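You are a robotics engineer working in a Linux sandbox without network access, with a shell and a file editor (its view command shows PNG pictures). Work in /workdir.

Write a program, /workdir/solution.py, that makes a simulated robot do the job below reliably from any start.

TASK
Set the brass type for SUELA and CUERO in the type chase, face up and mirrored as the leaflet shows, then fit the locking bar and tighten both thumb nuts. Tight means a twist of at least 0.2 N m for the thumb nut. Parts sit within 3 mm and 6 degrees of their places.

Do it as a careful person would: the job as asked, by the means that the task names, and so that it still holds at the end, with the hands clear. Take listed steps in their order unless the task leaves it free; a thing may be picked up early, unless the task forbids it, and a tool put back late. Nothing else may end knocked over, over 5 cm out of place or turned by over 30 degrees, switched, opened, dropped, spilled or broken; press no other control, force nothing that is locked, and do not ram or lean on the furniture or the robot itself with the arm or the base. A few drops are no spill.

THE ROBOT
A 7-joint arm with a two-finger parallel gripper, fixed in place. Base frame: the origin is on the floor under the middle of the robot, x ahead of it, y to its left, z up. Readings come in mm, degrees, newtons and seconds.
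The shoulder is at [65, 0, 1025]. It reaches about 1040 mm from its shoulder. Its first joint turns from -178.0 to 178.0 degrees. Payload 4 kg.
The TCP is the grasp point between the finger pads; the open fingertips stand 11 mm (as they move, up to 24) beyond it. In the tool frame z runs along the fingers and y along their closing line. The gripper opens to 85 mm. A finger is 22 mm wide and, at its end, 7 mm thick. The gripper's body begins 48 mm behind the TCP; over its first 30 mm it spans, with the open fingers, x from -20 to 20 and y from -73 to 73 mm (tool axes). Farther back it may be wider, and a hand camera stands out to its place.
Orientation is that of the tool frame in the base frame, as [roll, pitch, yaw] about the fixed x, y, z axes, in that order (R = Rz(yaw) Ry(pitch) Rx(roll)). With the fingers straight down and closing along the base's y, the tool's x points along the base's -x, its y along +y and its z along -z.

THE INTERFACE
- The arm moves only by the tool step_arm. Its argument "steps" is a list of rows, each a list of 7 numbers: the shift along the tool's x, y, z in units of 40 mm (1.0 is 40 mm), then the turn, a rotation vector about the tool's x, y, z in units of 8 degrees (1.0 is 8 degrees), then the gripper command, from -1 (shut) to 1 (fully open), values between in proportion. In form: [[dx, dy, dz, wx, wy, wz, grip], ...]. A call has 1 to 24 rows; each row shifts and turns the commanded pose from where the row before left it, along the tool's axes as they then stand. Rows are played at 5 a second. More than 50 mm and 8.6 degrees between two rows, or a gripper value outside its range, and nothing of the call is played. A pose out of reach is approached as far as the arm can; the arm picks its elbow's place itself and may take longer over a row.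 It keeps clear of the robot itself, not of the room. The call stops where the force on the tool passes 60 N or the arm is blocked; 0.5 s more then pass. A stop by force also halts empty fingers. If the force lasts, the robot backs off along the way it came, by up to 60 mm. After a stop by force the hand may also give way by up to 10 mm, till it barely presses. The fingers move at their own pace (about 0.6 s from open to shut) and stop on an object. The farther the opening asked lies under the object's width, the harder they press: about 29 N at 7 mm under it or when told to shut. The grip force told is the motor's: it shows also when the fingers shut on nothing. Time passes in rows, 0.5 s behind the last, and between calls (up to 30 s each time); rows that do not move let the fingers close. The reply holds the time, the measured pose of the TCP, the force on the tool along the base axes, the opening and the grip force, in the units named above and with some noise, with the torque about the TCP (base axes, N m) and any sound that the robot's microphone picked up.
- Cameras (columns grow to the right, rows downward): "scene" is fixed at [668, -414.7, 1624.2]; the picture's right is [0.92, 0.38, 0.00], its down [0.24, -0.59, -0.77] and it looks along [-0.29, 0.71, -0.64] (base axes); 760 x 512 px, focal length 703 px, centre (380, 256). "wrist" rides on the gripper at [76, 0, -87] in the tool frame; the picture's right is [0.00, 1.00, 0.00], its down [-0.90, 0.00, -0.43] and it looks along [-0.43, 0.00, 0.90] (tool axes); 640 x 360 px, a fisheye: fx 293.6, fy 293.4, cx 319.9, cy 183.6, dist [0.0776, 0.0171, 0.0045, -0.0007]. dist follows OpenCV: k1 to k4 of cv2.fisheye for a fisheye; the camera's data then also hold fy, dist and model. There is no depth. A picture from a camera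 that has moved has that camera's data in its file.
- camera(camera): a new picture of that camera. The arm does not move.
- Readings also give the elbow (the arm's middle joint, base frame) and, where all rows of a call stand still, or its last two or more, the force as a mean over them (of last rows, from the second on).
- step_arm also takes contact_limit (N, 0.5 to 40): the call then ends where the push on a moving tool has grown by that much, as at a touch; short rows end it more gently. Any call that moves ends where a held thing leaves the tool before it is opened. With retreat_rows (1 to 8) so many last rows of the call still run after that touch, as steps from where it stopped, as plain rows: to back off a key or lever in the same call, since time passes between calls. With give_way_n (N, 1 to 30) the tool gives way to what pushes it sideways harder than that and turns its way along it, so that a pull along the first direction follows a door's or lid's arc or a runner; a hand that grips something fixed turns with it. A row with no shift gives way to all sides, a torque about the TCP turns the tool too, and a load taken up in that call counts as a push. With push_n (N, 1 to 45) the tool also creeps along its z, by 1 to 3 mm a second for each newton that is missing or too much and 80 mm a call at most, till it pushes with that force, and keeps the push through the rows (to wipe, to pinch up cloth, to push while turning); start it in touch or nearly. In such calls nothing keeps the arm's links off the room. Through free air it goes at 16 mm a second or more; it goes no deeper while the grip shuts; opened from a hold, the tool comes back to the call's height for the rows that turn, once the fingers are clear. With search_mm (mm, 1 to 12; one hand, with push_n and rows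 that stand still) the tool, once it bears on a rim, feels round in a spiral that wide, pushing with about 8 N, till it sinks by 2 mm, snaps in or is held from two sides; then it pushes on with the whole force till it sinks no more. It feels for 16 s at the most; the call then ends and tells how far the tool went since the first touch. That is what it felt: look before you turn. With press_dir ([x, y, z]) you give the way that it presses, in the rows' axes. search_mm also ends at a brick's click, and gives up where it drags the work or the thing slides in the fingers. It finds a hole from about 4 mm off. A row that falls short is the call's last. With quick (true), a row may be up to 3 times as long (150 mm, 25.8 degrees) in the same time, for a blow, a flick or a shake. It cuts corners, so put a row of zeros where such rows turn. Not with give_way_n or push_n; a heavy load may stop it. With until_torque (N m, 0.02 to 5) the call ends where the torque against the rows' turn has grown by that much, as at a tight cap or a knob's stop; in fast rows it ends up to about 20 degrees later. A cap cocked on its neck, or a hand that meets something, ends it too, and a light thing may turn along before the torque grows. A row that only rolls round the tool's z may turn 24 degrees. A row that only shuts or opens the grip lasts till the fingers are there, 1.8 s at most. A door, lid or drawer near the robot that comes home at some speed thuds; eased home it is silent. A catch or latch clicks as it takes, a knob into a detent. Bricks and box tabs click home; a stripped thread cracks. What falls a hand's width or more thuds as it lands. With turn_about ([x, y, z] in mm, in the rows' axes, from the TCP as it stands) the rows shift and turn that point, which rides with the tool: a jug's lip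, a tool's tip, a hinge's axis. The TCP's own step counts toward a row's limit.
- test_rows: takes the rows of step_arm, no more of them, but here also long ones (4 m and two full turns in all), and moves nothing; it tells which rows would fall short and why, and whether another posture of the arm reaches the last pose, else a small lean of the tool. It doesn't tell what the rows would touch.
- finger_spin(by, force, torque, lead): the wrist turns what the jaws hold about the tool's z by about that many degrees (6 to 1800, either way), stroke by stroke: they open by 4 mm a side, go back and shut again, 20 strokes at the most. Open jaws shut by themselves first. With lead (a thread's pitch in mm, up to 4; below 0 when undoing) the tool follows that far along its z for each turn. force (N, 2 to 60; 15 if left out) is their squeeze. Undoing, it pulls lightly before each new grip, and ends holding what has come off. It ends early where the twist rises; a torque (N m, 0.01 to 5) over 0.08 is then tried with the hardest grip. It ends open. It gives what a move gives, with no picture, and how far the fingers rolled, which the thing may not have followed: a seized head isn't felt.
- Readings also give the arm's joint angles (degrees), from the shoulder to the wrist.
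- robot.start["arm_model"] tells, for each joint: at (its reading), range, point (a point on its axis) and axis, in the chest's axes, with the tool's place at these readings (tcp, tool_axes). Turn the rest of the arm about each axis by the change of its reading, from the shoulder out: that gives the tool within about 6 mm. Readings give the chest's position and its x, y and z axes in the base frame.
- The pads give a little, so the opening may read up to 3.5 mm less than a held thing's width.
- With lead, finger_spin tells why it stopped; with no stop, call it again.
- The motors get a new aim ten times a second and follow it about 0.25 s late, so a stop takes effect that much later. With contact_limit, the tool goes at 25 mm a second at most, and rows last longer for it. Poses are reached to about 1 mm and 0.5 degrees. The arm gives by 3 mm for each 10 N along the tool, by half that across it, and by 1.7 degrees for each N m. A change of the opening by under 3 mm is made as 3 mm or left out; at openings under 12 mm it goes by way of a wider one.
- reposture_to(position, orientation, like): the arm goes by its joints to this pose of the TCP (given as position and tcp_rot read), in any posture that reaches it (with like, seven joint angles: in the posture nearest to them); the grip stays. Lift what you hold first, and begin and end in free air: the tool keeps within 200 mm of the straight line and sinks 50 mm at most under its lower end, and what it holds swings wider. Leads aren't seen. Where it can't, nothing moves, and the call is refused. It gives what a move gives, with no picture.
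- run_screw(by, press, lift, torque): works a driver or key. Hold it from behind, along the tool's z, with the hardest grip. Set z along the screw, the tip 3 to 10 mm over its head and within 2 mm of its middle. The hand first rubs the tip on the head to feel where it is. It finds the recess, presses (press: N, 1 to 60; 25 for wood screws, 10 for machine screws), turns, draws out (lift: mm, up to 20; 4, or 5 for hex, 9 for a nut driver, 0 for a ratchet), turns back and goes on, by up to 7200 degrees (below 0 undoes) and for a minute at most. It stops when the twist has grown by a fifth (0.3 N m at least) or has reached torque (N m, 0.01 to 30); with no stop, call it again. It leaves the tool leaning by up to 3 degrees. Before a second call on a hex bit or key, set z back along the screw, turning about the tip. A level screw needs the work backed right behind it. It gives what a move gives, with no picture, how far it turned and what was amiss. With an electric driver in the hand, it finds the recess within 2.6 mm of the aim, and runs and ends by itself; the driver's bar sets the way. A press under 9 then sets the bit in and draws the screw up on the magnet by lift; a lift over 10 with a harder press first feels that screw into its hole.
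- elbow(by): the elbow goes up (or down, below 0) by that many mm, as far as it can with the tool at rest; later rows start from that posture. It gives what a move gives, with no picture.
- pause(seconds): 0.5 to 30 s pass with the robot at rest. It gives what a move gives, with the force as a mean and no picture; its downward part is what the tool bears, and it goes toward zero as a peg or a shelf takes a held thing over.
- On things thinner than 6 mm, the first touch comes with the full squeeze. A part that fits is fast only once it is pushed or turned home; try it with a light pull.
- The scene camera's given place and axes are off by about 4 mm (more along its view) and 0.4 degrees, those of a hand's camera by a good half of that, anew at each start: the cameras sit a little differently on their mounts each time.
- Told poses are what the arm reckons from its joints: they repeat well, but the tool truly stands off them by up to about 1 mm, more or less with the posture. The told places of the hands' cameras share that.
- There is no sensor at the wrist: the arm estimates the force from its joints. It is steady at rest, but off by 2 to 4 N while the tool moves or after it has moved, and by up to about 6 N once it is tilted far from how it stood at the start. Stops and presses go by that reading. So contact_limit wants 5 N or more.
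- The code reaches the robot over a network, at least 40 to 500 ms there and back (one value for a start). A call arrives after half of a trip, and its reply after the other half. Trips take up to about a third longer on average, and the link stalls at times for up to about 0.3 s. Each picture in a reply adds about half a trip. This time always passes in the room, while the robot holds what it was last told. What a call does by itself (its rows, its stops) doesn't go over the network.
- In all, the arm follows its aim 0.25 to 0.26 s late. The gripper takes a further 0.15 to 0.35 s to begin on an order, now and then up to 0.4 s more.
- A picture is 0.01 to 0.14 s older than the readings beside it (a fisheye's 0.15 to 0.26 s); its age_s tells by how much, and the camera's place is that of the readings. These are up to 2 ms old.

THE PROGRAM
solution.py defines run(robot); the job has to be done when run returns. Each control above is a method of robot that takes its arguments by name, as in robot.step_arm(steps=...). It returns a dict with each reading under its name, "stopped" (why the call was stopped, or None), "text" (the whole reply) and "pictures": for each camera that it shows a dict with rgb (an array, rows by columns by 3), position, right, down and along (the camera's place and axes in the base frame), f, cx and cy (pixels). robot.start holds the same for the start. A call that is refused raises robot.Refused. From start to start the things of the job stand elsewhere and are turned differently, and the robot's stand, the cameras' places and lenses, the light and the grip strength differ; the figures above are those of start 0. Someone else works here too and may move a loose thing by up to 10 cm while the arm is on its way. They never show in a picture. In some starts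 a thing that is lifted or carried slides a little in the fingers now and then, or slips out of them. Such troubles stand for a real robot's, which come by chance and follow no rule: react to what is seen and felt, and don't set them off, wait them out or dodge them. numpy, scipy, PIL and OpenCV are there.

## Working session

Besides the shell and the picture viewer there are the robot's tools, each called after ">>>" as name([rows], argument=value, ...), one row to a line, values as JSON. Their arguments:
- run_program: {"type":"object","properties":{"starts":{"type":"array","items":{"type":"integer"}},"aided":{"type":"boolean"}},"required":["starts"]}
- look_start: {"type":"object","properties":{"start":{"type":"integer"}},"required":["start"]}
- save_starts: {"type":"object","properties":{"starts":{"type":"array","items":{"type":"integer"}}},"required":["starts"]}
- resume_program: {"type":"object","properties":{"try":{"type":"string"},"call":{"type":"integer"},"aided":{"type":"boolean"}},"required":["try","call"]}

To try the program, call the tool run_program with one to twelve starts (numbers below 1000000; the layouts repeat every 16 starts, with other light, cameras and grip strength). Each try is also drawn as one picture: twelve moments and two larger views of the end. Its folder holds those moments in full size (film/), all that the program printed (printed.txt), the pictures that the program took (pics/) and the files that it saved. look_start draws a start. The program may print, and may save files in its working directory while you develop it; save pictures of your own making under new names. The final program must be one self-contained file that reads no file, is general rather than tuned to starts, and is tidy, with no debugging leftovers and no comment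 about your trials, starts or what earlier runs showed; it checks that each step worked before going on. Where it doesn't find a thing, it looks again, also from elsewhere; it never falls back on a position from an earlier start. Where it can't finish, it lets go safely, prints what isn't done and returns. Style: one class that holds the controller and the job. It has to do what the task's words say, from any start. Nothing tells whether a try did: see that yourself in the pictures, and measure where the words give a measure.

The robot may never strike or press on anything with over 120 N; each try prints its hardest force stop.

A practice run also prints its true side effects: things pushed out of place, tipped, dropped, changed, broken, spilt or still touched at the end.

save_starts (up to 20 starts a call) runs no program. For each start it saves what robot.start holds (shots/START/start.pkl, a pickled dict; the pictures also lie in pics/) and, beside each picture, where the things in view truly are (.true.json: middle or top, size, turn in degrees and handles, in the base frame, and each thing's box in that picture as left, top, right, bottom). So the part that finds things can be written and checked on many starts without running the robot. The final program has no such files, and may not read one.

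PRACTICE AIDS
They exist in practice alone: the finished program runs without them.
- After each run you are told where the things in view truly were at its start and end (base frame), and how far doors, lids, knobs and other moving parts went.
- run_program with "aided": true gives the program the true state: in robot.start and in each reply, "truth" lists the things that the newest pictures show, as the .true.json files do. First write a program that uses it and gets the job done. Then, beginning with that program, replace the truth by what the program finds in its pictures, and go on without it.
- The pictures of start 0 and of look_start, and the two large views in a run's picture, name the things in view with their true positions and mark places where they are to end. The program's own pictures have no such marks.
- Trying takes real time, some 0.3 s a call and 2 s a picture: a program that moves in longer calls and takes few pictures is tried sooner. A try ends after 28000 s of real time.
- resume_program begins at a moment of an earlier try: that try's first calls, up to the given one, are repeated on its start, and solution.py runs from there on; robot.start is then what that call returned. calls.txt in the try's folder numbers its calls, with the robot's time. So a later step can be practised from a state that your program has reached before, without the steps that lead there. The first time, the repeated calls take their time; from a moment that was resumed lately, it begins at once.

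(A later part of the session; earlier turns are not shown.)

```bash
cd /workdir; ls; ls dev; cat dev/tail.py; cat dev/exp_pitch.py; cat dev/build.sh
```

```text
dev
pics
runs
shots
solution.py
src
start0
__pycache__
anneal.py
base.py
build.sh
dims.py
drops.py
exp_carry.py
exp_drop.py
exp_head.py
exp_pitch.py
glyphfit.py
lay.py
replay.py
scene_0.png
scene_1.png
scene_2.png
scene_3.png
surveys.py
tail.py
truth.py
v.png
v2.png
vis.py
x_003_start0.pkl
x_004_start9.pkl
x_006_start1.pkl
x_006_start14.pkl
x_006_start8.pkl


# ---- development only
import pickle as _pk, time as _time
np.set_printoptions(suppress=True, precision=2, linewidth=220)
_log = open('log.txt', 'w')
def say(*a): print(*a, file=_log, flush=True)
class _Rec:
    def __init__(s, robot):
        s._r = robot; s.start = robot.start; s.Refused = robot.Refused; s.f = open('calls.pkl', 'wb'); s.n = 0; s.truth = robot.start.get('truth'); s.keep('start', {}, robot.start)
    def keep(s, name, kw, rep):
        r = dict(rep)
        if r.get('pictures'): r['pictures'] = {k: {**v, 'rgb': cv2.imencode('.png', v['rgb'])[1]} for k, v in r['pictures'].items()}
        _pk.dump((name, kw, r), s.f); s.f.flush()
        if r.get('truth'): s.truth = r['truth']
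    def __getattr__(s, name):
        def call(**kw):
            rep = getattr(s._r, name)(**kw); s.n += 1; s.keep(name, kw, rep)
            if (rep.get('stopped') and 'as much as was asked' not in rep['stopped']) or 'out of reach' in rep['text'] or name == 'finger_spin' or 'search_mm' in kw or 'sound' in rep['text'] or 'heard' in rep['text']:
                say(f'   !{s.n} {name}', rep.get('position'), rep.get('opening'), ' | '.join(l for l in rep['text'].split('chest axes')[-1].split('\n')[1:] if l)[:260])
            return rep
        return call
def _kind(t): n = t['name']; return n[7].upper() if 'letter' in n else 'bar' if 'bar' in n else 'nut' if 'nut' in n else None
def _fmt(T, x):
    if isinstance(x, Record) and hasattr(x, 'kind') and hasattr(x, 'R'):
        o = f"{x.kind}{x.p} y{bearing(x.R[:, 0]):.1f}" + (f" s{x.score:.2f}" if hasattr(x, 'score') else '')
        tt = [t for t in getattr(T.robot, 'truth', None) or [] if _kind(t) == x.kind]
        if tt:
            t = min(tt, key=lambda t: np.linalg.norm(x.p - t['centre'])); o += f" (err {np.round(x.p - t['centre'], 1)} {wrap(bearing(x.R[:, 0]) - t.get('yaw', 0)):.0f})"
        return o
    if isinstance(x, Record): return ''
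    if isinstance(x, (tuple, list)): return ' '.join(_fmt(T, y) for y in x)
    if isinstance(x, (float, np.floating)): return f'{x:.2f}'
    return str(x)
def _trace(name, after):
    if not hasattr(TypeSetter, name): return
    f = getattr(TypeSetter, name)
    def g(T, *a, **k):
        r = f(T, *a, **k); say(f"{getattr(T.robot, 'n', 0)} t{T.reply['t']:.0f} {name}", after(T, a, r)); return r
    g.__name__ = name; setattr(TypeSetter, name, g)
_trace('calibrate', lambda T, a, r: f"{_fmt(T, T.chase)} level {T.level:.1f} mount {T.mount}")
_trace('survey', lambda T, a, r: ' '.join(f'{t.kind}{t.clearness:.2f}' for t in T.loose) + f" missing {list(T.missing().elements())}")
_trace('suspects', lambda T, a, r: _fmt(T, r))
_trace('examine', lambda T, a, r: _fmt(T, r) + (f" stands {r.stands} z {r.R[:, 2]}" if r else ''))
_trace('recognise', lambda T, a, r: _fmt(T, r))
_trace('take', lambda T, a, r: f"held {T.held.p} final {T.held.final} lean {T.R[:, 2]} open {T.reply['opening']} F {T.reply['finger_force']} J {np.round(T.reply['joint angles'])}")
_trace('park', lambda T, a, r: _fmt(T, r) + f" z {r.R[:, 2]} lean {T.R[:, 2]} J {np.round(T.reply['joint angles'])}")
_trace('check_chase', lambda T, a, r: f"{r} {_fmt(T, T.chase)}")
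def _inhand(T):
    tt = [t for t in T.robot.truth or [] if T.held and _kind(t) == T.held.kind]
    if not tt: return ''
    t = min(tt, key=lambda t: np.linalg.norm(T.p - t['centre'])); return f" TRUE slide {np.round((t['centre'] - T.p) @ T.R - T.held.p, 1)} tilt {t.get('tilt')}"
_trace('hover', lambda T, a, r: _inhand(T))
_trace('lower', lambda T, a, r: f"{_fmt(T, a)} -> {r} at {(T.p + T.R @ T.held.p - T.chase.p) @ T.chase.R} held {T.held.p} under {T.underside():.1f} F {T.reply['force']}")
_trace('press_on', lambda T, a, r: _fmt(T, r))
_fb = TypeSetter.fit_blocks
def _fit_blocks(T, *a, **k): T._last = _fb(T, *a, **k); return T._last
TypeSetter.fit_blocks = _fit_blocks
_trace('seated', lambda T, a, r: f"{a[1].kind} {r} packed {a[1].packed:.1f} " + ' '.join(f"{(f.p - T.chase.p) @ T.chase.R} yaw {turn_between(T.chase.R, f.R)[2]:.1f} s{f.score:.2f}" for f in T._last))
_trace('review_rows', lambda T, a, r: r)
_trace('set_letter', lambda T, a, r: f"===== {T.fitted[-1].kind} {T.fitted[-1].p}")
_print = print
def print(*a): _print(*a); say('>>>', *a)
def run(robot):
    TypeSetter(_Rec(robot)).work()

def run(robot):
    T = TypeSetter(_Rec(robot)); T.level = 740
    tr = robot.start['truth']; c = [t for t in tr if 'chase' in t['name']]
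    T.find_chase()
    pts = np.array([t['centre'] for t in tr]); room = 2.5 * ndimage.distance_transform_edt(T.bench)
    cand = [p for p in (at_height(T.map_middle, 740) + lattice(300, 20)).reshape(-1, 3) if 380 < np.hypot(*(p - SHOULDER)[:2]) < 600]
    def space(p, h):
        line = p + np.outer(np.linspace(-160, 140, 12), turn(Z, h)[:, 0]); return np.linalg.norm(line[:, None, :2] - pts[:, :2], axis=2).min() if T.on_map(room, line).min() > 5 else 0
    p, h = max(((p, bearing(p - SHOULDER) + s) for p in cand for s in (-110, -90, -70, 70, 90, 110)), key=lambda a: space(*a)); print(p, h, space(p, h))
    for pitch, roll, gap in ((0, 0, 20), (55, 0, 20), (62, 0, 20), (70, 0, 20), (-30, 0, 20), (-35, 0, 20), (-42, 0, 20), (-50, 0, 20), (0, 38, 18), (0, 50, 18)):
        R = hand_axes(h, pitch, roll); T.gap = gap
        T.travel(at_height(p, 832) - TIP * R[:, 2] * [1, 1, 0], R); T.glide(at_height(T.aim, 800), step=10); T.feel(at_height(T.aim, 740), step=2)
        tip = T.p + TIP * T.R[:, 2]
        print(pitch, roll, 'tip corner over bench', round(tip[2] - 11 * abs(R[2, 0]) - (gap / 2 + 7) * abs(R[2, 1]) - 740, 1), 'torque', T.reply['wrist_torque'], np.round(T.reply['joint angles']))
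        T.rise()
cd /workdir; cat src/main.py dev/tail.py > solution.py; python -c "import ast;ast.parse(open('solution.py').read())"
```

```bash
cd /workdir; sed -n 1,480p src/main.py
```

```text
"""Set SUELA and CUERO in the type chase, fit the locking bar and tighten both thumb nuts.

Lengths are in mm and angles in degrees. A thing is a record with its kind, the middle p of its
body and its axes R in the base frame. The chase's x runs along its rows, its y away from its handle.
"""
import itertools
from collections import Counter
from types import SimpleNamespace as Record

import cv2
import numpy as np
from scipy import ndimage
from scipy.optimize import least_squares
from scipy.spatial.transform import Rotation
from scipy.special import ndtr

X, Y, Z = np.eye(3)

# The robot.
SHOULDER = np.array([65., 0., 1025.])
TOOL_LENGTH = 310           # from the wrist's middle to the TCP
REACH = 718                 # from the shoulder to the wrist's middle
TIP = 24                    # from the TCP to the tips of nearly shut fingers
BENCH_GUESS = 740           # where the search for the bench's height begins
MOUNT_LEEWAY = [6, 6, 6, .7, .7, .7]    # how far the wrist camera may sit off its told place and axes
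CARRY = 92                  # height of the TCP over the bench on its ways
PITCHES = (0, 20, 28, 36, 44, 50, 55, -35)  # at which the hand still clears the bench

# The chase and its parts.
ROWS = [Record(word="SUELA", y=19., half=40.5), Record(word="CUERO", y=-19., half=41.9)]
POCKET_HALF_WIDTH, POCKET_DEPTH = 10.55, 7.
STUD_X, STUD_HEIGHT = 80., 22.
WIDTH = dict(S=15, U=17, E=14, L=13, A=19, C=16, R=16, O=18, M=20, T=13)
SIZE = {kind: np.array(size, float) for kind, size in dict(
    {char: (width, 20, 23) for char, width in WIDTH.items()},
    chase=(200, 80, 19), bar=(186, 16, 9), nut=(26, 26, 15)).items()}
RELIEF, STROKE = 1.5, 1.52  # height and half width of a letter's raised stroke
COLLAR = 6                  # how far a thumb nut's collar stands out under its disc
PARTS = Counter([*"SUELA", *"CUERO", "bar", "nut", "nut"])
TWIST = 0.3                 # N m on each thumb nut

CORNERS = np.array(list(itertools.product((-.5, .5), repeat=3)))
SIDES = Rotation.from_rotvec([0 * X, 90 * X, 180 * X, -90 * X, 90 * Y, -90 * Y], degrees=True).as_matrix()
ON_LEVEL = np.array([[1, 0, 0, 0, 0, 0], [0, 1, 0, 0, 0, 0], [0, 0, 0, 0, 0, 1.]])


def turn(axis, degrees):
    return Rotation.from_rotvec(np.multiply(axis, degrees), degrees=True).as_matrix()


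def turn_between(first, second):
    return Rotation.from_matrix(first.T @ second).as_rotvec(degrees=True)


def bearing(vector):
    return np.degrees(np.arctan2(vector[1], vector[0]))


def wrap(degrees):
    return (degrees + 180) % 360 - 180


def unit(vector):
    return vector / np.linalg.norm(vector, axis=-1, keepdims=True)


def at_height(point, z):
    return np.array([point[0], point[1], z])


def hand_axes(heading, pitch=0, roll=0):
    """Fingers down and the camera toward the heading; a pitch swings the fingertips that way."""
    return turn(Z, heading) @ turn(Y, -pitch) @ turn(X, 180 + roll)


def lattice(half, pitch):
    ticks = np.arange(-round(half / pitch), round(half / pitch) + 1) * pitch
    x, y = np.meshgrid(ticks, ticks)
    return np.stack([x, y, 0 * x], -1)


def ring(radius, count):
    angles = np.arange(count) * 2 * np.pi / count
    return radius * np.column_stack([np.cos(angles), np.sin(angles), 0 * angles])


def arc(x, y, a, b, start, end):
    angles = np.radians(np.linspace(start, end, 40))
    return list(zip(x + a * np.cos(angles), y + b * np.sin(angles)))


STROKES = {
    "S": [arc(0, 3.5, 4.7, 3.5, 26, 270) + arc(0, -3.5, 4.7, 3.5, 90, -154)],
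    "U": [[(-5.8, 7)] + arc(0, -1.9, 5.8, 5.1, 180, 360) + [(5.8, 7)]],
    "E": [[(4.3, 7), (-4.3, 7), (-4.3, -7), (4.3, -7)], [(-4.3, 0), (2.2, 0)]],
    "L": [[(-3.9, 7), (-3.9, -7), (3.9, -7)]],
    "A": [[(-6.6, -6.9), (0, 6.9), (6.6, -6.9)], [(-4.5, -2.7), (4.5, -2.7)]],
    "C": [arc(.9, 0, 6, 7, 46, 314)],
    "R": [[(-5.1, -7), (-5.1, 7)] + arc(0, 3.2, 5.1, 3.8, 90, -90) + [(-5.1, -.6)], [(0, -.6), (5.1, -7)]],
    "O": [arc(0, 0, 6.2, 7, 0, 360)],
    "M": [[(-7.5, -7), (-7.5, 7), (0, -2.6), (7.5, 7), (7.5, -7)]],
    "T": [[(-3.4, 7), (3.4, 7)], [(0, 7), (0, -7)]],
}


class TypeSetter:
    """The arm's controller, its eyes and the job. A step that fails raises RuntimeError."""

    def __init__(self, robot):
        self.robot = robot
        self.gap = 85.
        self.held = None            # the thing in the fingers, with its pose in the tool frame
        self.read(robot.start, anew=True)
        self.eye = (robot.start["pictures"]["wrist"]["position"] - self.p) @ self.R
        self.mount = np.zeros(6)    # shift and turn of the wrist camera from its told place
        self.level = BENCH_GUESS
        self.chase = None
        self.loose = []             # parts that stand about on the bench
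        self.fitted = []            # parts in the chase, with their poses in its frame
        self.mirages = []           # parts seen from afar that a close look did not bear out
        self.handled = False        # whether any part has been in the fingers
        self.white = {}
        self.random = np.random.default_rng(0)
        self.glyphs = {char: self.draw_glyph(strokes) for char, strokes in STROKES.items()}
        self.outlines = self.draw_outlines()
        self.solids = {kind: self.draw_solid(kind) for kind in SIZE}

    # ------------------------------------------------------------------ the arm

    def read(self, reply, anew=False):
        """Take in a reply; anew, the commanded pose is taken to be the measured one."""
        self.reply = reply
        self.p = np.array(reply["position"], float)
        self.R = Rotation.from_euler("xyz", reply["tcp_rot"], degrees=True).as_matrix()
        if anew or np.linalg.norm(self.p - self.aim) > 4:
            self.aim, self.aim_R = self.p, self.R
        else:
            self.aim = self.aim + .2 * (self.p - self.aim)
            self.aim_R = self.aim_R @ turn(turn_between(self.aim_R, self.R), .5)
        if self.held and reply["opening"] < self.held.width - 4:
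            kind, self.held = self.held.kind, None
            raise RuntimeError(f"{kind} slipped out of the fingers")

    def play(self, path, **options):
        """Go through the poses of a path; tell whether a touch ended the move."""
        for first in range(0, len(path), 24):
            rows = []
            for p, R in path[first:first + 24]:
                rows.append(np.r_[(p - self.aim) @ self.aim_R / 40, turn_between(self.aim_R, R) / 8,
                                  self.gap / 42.5 - 1].tolist())
                self.aim, self.aim_R = p, R
            reply = self.robot.step_arm(steps=rows, **options)
            self.read(reply, anew=bool(reply["stopped"]) or "push_n" in options)
            if reply["stopped"]:
                if not options:
                    raise RuntimeError(reply["stopped"])
                return True
        return False

    def glide(self, p, R=None, step=None, **options):
        """Go straight to a pose."""
        start, start_R = self.aim, self.aim_R
        spin = turn_between(start_R, start_R if R is None else R)
        step = step or (25 if self.held else 45)
        count = int(np.ceil(max(np.linalg.norm(p - start) / step, np.linalg.norm(spin) / 7, 1)))
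        return self.play([(start + (p - start) * share, start_R @ turn(spin, share))
                          for share in np.arange(1, count + 1) / count], **options)

    def feel(self, p, R=None, step=1.5, limit=6):
        """Creep to a pose; tell whether the tool touched something on its way."""
        return self.glide(p, R, step, contact_limit=limit)

    def grip(self, gap):
        self.gap = gap
        self.play([(self.aim, self.aim_R)])

    def rise(self):
        if self.aim[2] < self.level + CARRY - 2:
            self.glide(at_height(self.aim, self.level + CARRY), step=15)

    @staticmethod
    def wrist(p, R):
        """The wrist's place from the shoulder, and the last joint's angle, at a pose."""
        arm = p - TOOL_LENGTH * R[:, 2] - SHOULDER
        return arm, wrap(bearing(R[:, 0]) - bearing(arm))

    def reachable(self, p, R):
        arm, twist = self.wrist(at_height(p, max(p[2], self.level + CARRY)), R)
        return np.linalg.norm(arm) < REACH and np.hypot(*arm[:2]) > 255 and abs(twist) < 163

    def travel(self, p, R):
        """Go to a pose over the tops of things; the hand turns at the end that is nearer to the robot."""
        self.rise()
        over = at_height(p, max(p[2], self.level + CARRY))
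        (arm, twist), (goal_arm, goal_twist) = self.wrist(self.aim, self.aim_R), self.wrist(over, R)
        joints = self.reply["joint angles"]
        awkward = abs(joints[2]) > 25 or joints[1] < -10
        if abs(goal_twist - twist) > 20 or awkward and np.linalg.norm(goal_arm - arm) > 70:
            hub = min(arm, goal_arm, key=lambda a: np.hypot(*a[:2]))
            azimuth = bearing(hub)
            hub = at_height(SHOULDER + hub * min(1, 620 / np.hypot(*hub[:2])), max(over[2], self.aim[2]))
            self.glide(hub, hand_axes(azimuth + twist))
            angles = Rotation.from_matrix(hand_axes(azimuth + goal_twist)).as_euler("xyz", degrees=True)
            try:
                self.read(self.robot.reposture_to(position=hub.tolist(), orientation=angles.tolist(),
                                                  like=[float(azimuth), 30, 0, 90, 0, 60, float(goal_twist)]), anew=True)
            except self.robot.Refused:
                self.play([(hub, hand_axes(azimuth + step))
                           for step in np.linspace(twist, goal_twist, 2 + int(abs(goal_twist - twist) / 7))])
        self.glide(over, R)
        if p[2] < over[2] - 1:
            self.glide(p, R, step=15)
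        if np.linalg.norm(self.p - p) > 6:
            raise RuntimeError("the arm fell short of its goal")

    # ------------------------------------------------------------------ pictures

    def make_view(self, picture, name):
        """A picture with its camera, and the boxes that hide things in it."""
        gap, tip = self.reply["opening"], TIP - 13 * (self.reply["opening"] / 85) ** 3
        fingers = [(self.p + self.R @ [0, side * (gap / 2 + reach), tip - back - 40], self.R, np.array(size))
                   for side in (-1, 1) for reach, back, size in ((4, 0, (22, 8, 80)), (18, 24, (28, 36, 80)))]
        view = Record(name=name, rgb=np.asarray(picture["rgb"], np.float32), dist=picture.get("dist"),
                      told=self.p + self.R @ self.eye if name == "wrist" else np.array(picture["position"], float),
                      told_R=np.column_stack([picture["right"], picture["down"], picture["along"]]),
                      focal=np.array([picture["f"], picture.get("fy", picture["f"])]),
                      middle=np.array([picture["cx"], picture["cy"]]), fingers=fingers)
        return self.mounted(view, self.mount if name == "wrist" else np.zeros(6))

    @staticmethod
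    def mounted(view, mount):
        view.p, view.R = view.told + view.told_R @ mount[:3], view.told_R @ turn(mount[3:], 1)
        return view

    def look(self, name="wrist"):
        self.read(self.robot.pause(seconds=.5))
        return self.make_view(self.robot.camera(camera=name)["pictures"][name], name)

    @staticmethod
    def project(view, points):
        local = (points - view.p) @ view.R
        if view.dist is None:
            return view.middle + view.focal * local[..., :2] / np.maximum(local[..., 2:], 1)
        radius = np.hypot(local[..., :1], local[..., 1:2]) + 1e-9
        angle = np.arctan2(radius, local[..., 2:])
        bent = angle * np.polyval([*view.dist[::-1], 1], angle ** 2)
        return view.middle + view.focal * local[..., :2] * bent / radius

    def sample(self, view, points):
        """The colours at a grid of points; NaN outside the picture."""
        pixels = self.project(view, points).astype(np.float32)
        return cv2.remap(view.rgb, pixels, None, cv2.INTER_LINEAR, borderValue=(np.nan,) * 3)

    @staticmethod
    def hidden(view, points, boxes, margin=1.5):
        """Which points lie behind any of the boxes (middle, axes, size)."""
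        behind = np.zeros(points.shape[:-1], bool)
        for p, R, size in boxes:
            eye, rays, half = (view.p - p) @ R, (points - view.p) @ R + 1e-9, size / 2 + margin
            ends = np.stack([(-half - eye) / rays, (half - eye) / rays])
            behind |= ends.min(0).max(-1) < np.minimum(ends.max(0).min(-1), 1)
        return behind

    def tint(self, view, points):
        """Log colours at a grid of points, relative to the bare bench; unseen points are black."""
        colours = cv2.GaussianBlur(np.nan_to_num(self.sample(view, points)), (0, 0), .8)
        if view.name not in self.white:
            ring = lattice(170, 5)
            radius = np.linalg.norm(ring, axis=-1)
            around = self.sample(view, at_height(self.chase.p, self.level) + ring)[(radius > 110) & (radius < 170)]
            self.white[view.name] = np.nanmedian(around, 0)
        return np.log((colours + 3) / (self.white[view.name] + 3))

    # ------------------------------------------------------------------ the bench

    def bare_bench(self, view):
        """Where on the map the picture shows bare bench."""
        tint = self.tint(view, at_height(self.map_middle, self.level) + lattice(520, 2.5))
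        light = tint.mean(2)
        hue = np.linalg.norm(cv2.GaussianBlur(tint - light[..., None], (0, 0), 1.5), axis=2)
        rough = cv2.morphologyEx(light, cv2.MORPH_GRADIENT, np.ones((3, 3)))
        bare = ndimage.binary_opening((abs(light) < .5) & (hue < .04) & (rough < .08), np.ones((3, 3)))
        labels, count = ndimage.label(bare)
        return labels == 1 + np.argmax(np.bincount(labels.ravel(), minlength=count + 2)[1:])

    def map_bench(self, view):
        """Add a picture to the map that tells how far a place lies off the open bench."""
        self.bench = self.bench | self.bare_bench(view)
        near = ndimage.binary_fill_holes(ndimage.distance_transform_edt(~self.bench) < 20)
        self.off_bench = 2.5 * ndimage.distance_transform_edt(ndimage.distance_transform_edt(near) < 20)

    def on_map(self, chart, points):
        cells = (np.atleast_2d(points) - self.map_middle + 520) / 2.5
        return ndimage.map_coordinates(chart, [cells[:, 1], cells[:, 0]], order=1, mode="nearest")

    def overhang(self, points):
        """How far points reach over whatever stands behind the work."""
        return self.on_map(self.off_bench, points) * ((np.atleast_2d(points) - self.map_middle) @ self.back > 60)

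    # ------------------------------------------------------------------ chase, bar and nuts: by their outlines

    @staticmethod
    def draw_outlines():
        """Per kind, rows of: a point on a top edge, its outward normal and the depth of the wall under it."""
        def box(y, half_x, half_y, outward, wall, corner):
            for side in (-1, 1):
                for x in np.linspace(corner - half_x, half_x - corner, int(half_x / 3.5)):
                    yield x, y + side * half_y, 0, side * outward, wall
                for across in np.linspace(corner - half_y, half_y - corner, max(4, int(half_y / 3))):
                    yield side * half_x, y + across, side * outward, 0, wall

        def circle(x, radius, outward, wall, count):
            for cos, sin, _ in ring(1, count):
                yield x + radius * cos, radius * sin, outward * cos, outward * sin, wall

        edges = dict(
            chase=[box(0, 100, 40, 1, 18, 8)] + [box(r.y, r.half, POCKET_HALF_WIDTH, -1, 6, 4) for r in ROWS],
            bar=[box(0, 93, 8, 1, 9, 4)] + [circle(x, 4.2, -1, 9, 10) for x in (-STUD_X, STUD_X)],
            nut=[circle(0, 12.8, 1, 15, 28), circle(0, 3.3, -1, 15, 8)])
        return {kind: np.insert([row for part in parts for row in part], [2, 4], [SIZE[kind][2] / 2, 0], axis=1)
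                for kind, parts in edges.items()}

    def search_outline(self, view, kind, middle, half, count=1, pitch=2.):
        """The likeliest poses of a chase, bar or nut on the bench round a place."""
        height = SIZE[kind][2]
        grid = at_height(middle, self.level + height) + lattice(half, pitch)
        colours = np.log(cv2.GaussianBlur(np.nan_to_num(self.sample(view, grid)), (0, 0), .7) + 3)
        light = colours.mean(2)
        edges = np.tanh(np.hypot(*np.gradient(light)) / .05)
        stencil = lattice(130, pitch)
        x, y = stencil[..., 0], stencil[..., 1]
        offsets = stencil[..., None, :2] - self.outlines[kind][:, :2]
        normals = self.outlines[kind][:, 3:5]
        across, along = (offsets * normals).sum(-1), (offsets * normals[:, ::-1] * [1, -1]).sum(-1)
        drawing = (np.exp(-.5 * (across / pitch) ** 2) * (abs(along) < 4)).max(-1)
        if kind == "chase":
            red = np.clip(3 * (colours[..., 0] - colours[..., 1]) - .6, 0, 1)
            handle = 2. * ((abs(x) < 8) & (y < -55) & (y > -125))
            layers, yaws, box = [(edges, drawing), (red, handle)], range(0, 360, 3), (abs(x) < 112) & (y < 52)
        elif kind == "bar":
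            layers, yaws, box = [(edges, drawing)], range(0, 180, 2), (abs(x) < 103) & (abs(y) < 20)
        else:
            dark = np.clip(ndimage.percentile_filter(light, 70, int(50 / pitch)) - light, 0, .6)
            layers, yaws, box = [(dark, 1. * (np.hypot(x, y) < 13))], [0], np.hypot(x, y) < 24
        kernels = [np.float32((pattern - pattern[box].mean()) * box) for _, pattern in layers]
        best, best_yaw = np.full(light.shape, -np.inf), np.zeros(light.shape)
        for yaw in yaws:
            spin = cv2.getRotationMatrix2D((len(x) // 2,) * 2, -yaw, 1)
            score = sum(cv2.filter2D(np.float32(layer), -1, cv2.warpAffine(kernel, spin, x.shape),
                                     borderType=cv2.BORDER_CONSTANT) for (layer, _), kernel in zip(layers, kernels))
            best_yaw[score > best] = yaw
            best = np.maximum(best, score)
        peaks = np.argwhere(best == ndimage.maximum_filter(best, int(25 / pitch)))
        peaks = sorted(map(tuple, peaks), key=lambda cell: -best[cell])[:count]
        return [Record(kind=kind, p=grid[cell] - height / 2 * Z, R=turn(Z, best_yaw[cell])) for cell in peaks]

    def find_edges(self, view, thing, reach, boxes):
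        """Where a thing's edges lie in a picture, within reach pixels of where its pose puts them.

        Returns the pixels, the edges' normals there, which were found and which were in sight."""
        outline, up = self.outlines[thing.kind], thing.R[:, 2]
        points, normals = thing.p + outline[:, :3] @ thing.R.T, outline[:, 3:6] @ thing.R.T
        pixels = self.project(view, points)
        along = unit(self.project(view, points + np.cross(up, normals)) - pixels)
        across = along[:, ::-1] * [-1, 1]

        def offset(shift):
            return ((self.project(view, points + shift) - pixels) * across).sum(1, keepdims=True)

        across *= np.sign(offset(normals))
        bevel = offset(-.3 * normals)
        foot = np.maximum(np.maximum(offset(-outline[:, 6:] * up), offset(-.3 * up)), 0)
        steps = np.arange(-reach - 4, reach + 4.01, .25)
        length = 1 if thing.kind == "nut" else 3
        spots = (pixels[:, None, None] + steps[:, None, None] * across[:, None, None]
                 + np.arange(-length, length + 1)[:, None] * along[:, None, None])
        profiles = ndimage.map_coordinates(view.rgb.mean(2), [spots[..., 1], spots[..., 0]], order=1, cval=np.nan)
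        window = np.arange(-4, 4.01, .25)
        top, beyond = ndtr(bevel - window), ndtr(window - foot)
        shapes = np.linalg.qr(np.stack([top + .25 * (1 - top - beyond), beyond + 1e-3 * window], 2))[0]
        cuts = np.lib.stride_tricks.sliding_window_view(profiles.mean(2), len(window), axis=1)
        spread = cuts.var(2) * len(window)
        score = (spread - (cuts ** 2).sum(2) + ((cuts @ shapes) ** 2).sum(2)) / (spread + 9 * len(window))
        seen = np.isfinite(score).all(1) & ~self.hidden(view, points, view.fingers + boxes)
        score = np.nan_to_num(score)
        peak = score.argmax(1).clip(1, score.shape[1] - 2)
        before, best, after = (score[np.arange(len(peak)), peak + k] for k in (-1, 0, 1))
        shift = (peak + np.clip(.5 * (before - after) / (before - 2 * best + after - 1e-9), -1, 1)) * .25 - reach
        return pixels + shift[:, None] * across, across, seen & (best > .55) & (abs(shift) < reach - .3), seen

    @staticmethod
    def shifted(thing, motion):
        return Record(kind=thing.kind, p=thing.p + motion[:3], R=turn(motion[3:], 1) @ thing.R)

    def fit_outline(self, views, thing, reaches=(6, 4, 2, 2), freedom=ON_LEVEL, boxes=(), calibrate=False):
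        """Fit a thing's pose to its edges, and the camera's mount with it if asked.

        The result's score is the share of the edges in sight that lie where they should."""
        points, free = self.outlines[thing.kind][:, :3], len(freedom)
        values = np.r_[np.zeros(free), self.mount if calibrate else []]
        leeway = np.r_[np.full(free, 30), MOUNT_LEEWAY if calibrate else []]

        def misses(trial):
            posed = self.shifted(thing, trial[:free] @ freedom)
            placed = posed.p + points @ posed.R.T
            seeing = [self.mounted(view, trial[free:]) if calibrate else view for view in views]
            return np.concatenate([((self.project(view, placed) - pixels) * across).sum(1)[found]
                                   for view, (pixels, across, found, _) in zip(seeing, edges)])

        def costs(trial):
            miss, scale = misses(trial), .2 * reach
            return np.r_[np.sign(miss) * scale * np.sqrt(np.log1p((miss / scale) ** 2)), trial / leeway]

        for reach in reaches:
            now = self.shifted(thing, values[:free] @ freedom)
            edges = [self.find_edges(view, now, reach, list(boxes)) for view in views]
            values = least_squares(costs, values, max_nfev=30).x
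        result = self.shifted(thing, values[:free] @ freedom)
        result.score = (abs(misses(values)) < 1).sum() / max(sum(seen.sum() for *_, seen in edges), len(points) / 3)
        result.mount = values[free:]
        return result

    # ------------------------------------------------------------------ type: by a drawing of the block

    @staticmethod
    def draw_glyph(strokes):
        """The distance from the mirrored glyph's edge, ten cells to the millimetre."""
        sheet = np.full((301, 301), 255, np.uint8)
        lines = [np.int32(np.rint((np.array(stroke) * [-10, 10] + 150) * 8)) for stroke in strokes]
        cv2.polylines(sheet, lines, False, 0, shift=3)
        return cv2.distanceTransform(sheet, cv2.DIST_L2, cv2.DIST_MASK_PRECISE) / 10 - STROKE

    def glyph_distance(self, char, points):
        cells = [points[..., 1] * 10 + 150, points[..., 0] * 10 + 150]
        return ndimage.map_coordinates(self.glyphs[char], cells, order=1, mode="nearest")

    def draw_block(self, block, eye, axes, rays, blur):
        """How much of each ray falls on the stroke, its flank, the block's three near faces and the ground."""
        def cover(corners):
            hull = corners[cv2.convexHull(np.float32(corners), returnPoints=False)[:, 0]]
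            normals = (np.roll(hull, -1, 0) - hull)[:, ::-1] * [1, -1]
            normals /= np.linalg.norm(normals, axis=1, keepdims=True) + 1e-9
            return ndtr(((normals * hull).sum(1) - rays[:, :2] @ normals.T).min(1) / blur)

        size = SIZE[block.kind]
        corners = (block.p + (CORNERS * (size - RELIEF * Z) - RELIEF / 2 * Z) @ block.R.T - eye) @ axes
        corners = corners[:, :2] / corners[:, 2:] * rays[0, 2]
        eye, local = (eye - block.p) @ block.R, rays @ axes.T @ block.R
        facing = abs(eye) > size / 2
        body = cover(corners)
        faces = np.array([cover(corners[CORNERS[:, k] * eye[k] >= 0]) * facing[k] for k in range(3)])
        faces *= body / (faces.sum(0) + 1e-6)
        depths = [self.glyph_distance(block.kind, eye + local * (size[2] / 2 - down - eye[2]) / local[:, 2:])
                  for down in (0, RELIEF / 2, RELIEF)]
        stroke, raised = (ndtr(-depth / blur) * (eye[2] > size[2] / 2) for depth in (depths[0], np.min(depths, 0)))
        return np.column_stack([stroke, raised - stroke, *(faces * (1 - raised)), (1 - body) * (1 - raised)])

    def fit_blocks(self, view, guesses, freedom=ON_LEVEL * [1, 1, 1, 4, 4, 4], boxes=(), face_only=False):
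        """Fit guessed blocks to the same patch of a picture, each region with a free colour; the best comes first."""
        middle = np.mean([guess.p for guess in guesses], 0)
        distance, forward = np.linalg.norm(middle - view.p), unit(middle - view.p)
        right = unit(np.cross(view.R[:, 1], forward))
        axes = np.column_stack([right, np.cross(forward, right), forward])
        pixel = distance / view.focal[0]
        rays = lattice(24, max(pixel, .5)) + distance * Z
        colours, rays = self.sample(view, view.p + rays @ axes.T).reshape(-1, 3), rays.reshape(-1, 3)
        drawings = np.array([self.draw_block(guess, view.p, axes, rays, 2) for guess in guesses])
        inside = drawings[..., [0, 1, 4]].sum(2).max(0) > .5 if face_only else drawings[..., 5].min(0) < .93
        use = inside & np.isfinite(colours[:, 0])
        use &= ~self.hidden(view, view.p + rays @ axes.T, view.fingers + list(boxes), .8)
        if use.sum() < .6 * inside.sum():
            return []
        rays, colours = rays[use], np.sqrt(colours[use] + 4)
        colours -= colours.mean(0)
        colours /= np.linalg.norm(colours)

        def misses(block):
            regions = self.draw_block(block, view.p, axes, rays, max(.95 * pixel, .35))
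            regions = np.c_[regions, regions[:, :1] * rays[:, :2] / 10, regions[:, 5:] * rays[:, :2] / 10]
            block.shades = np.linalg.solve(regions.T @ regions + .5 * np.eye(10), regions.T @ colours)
```

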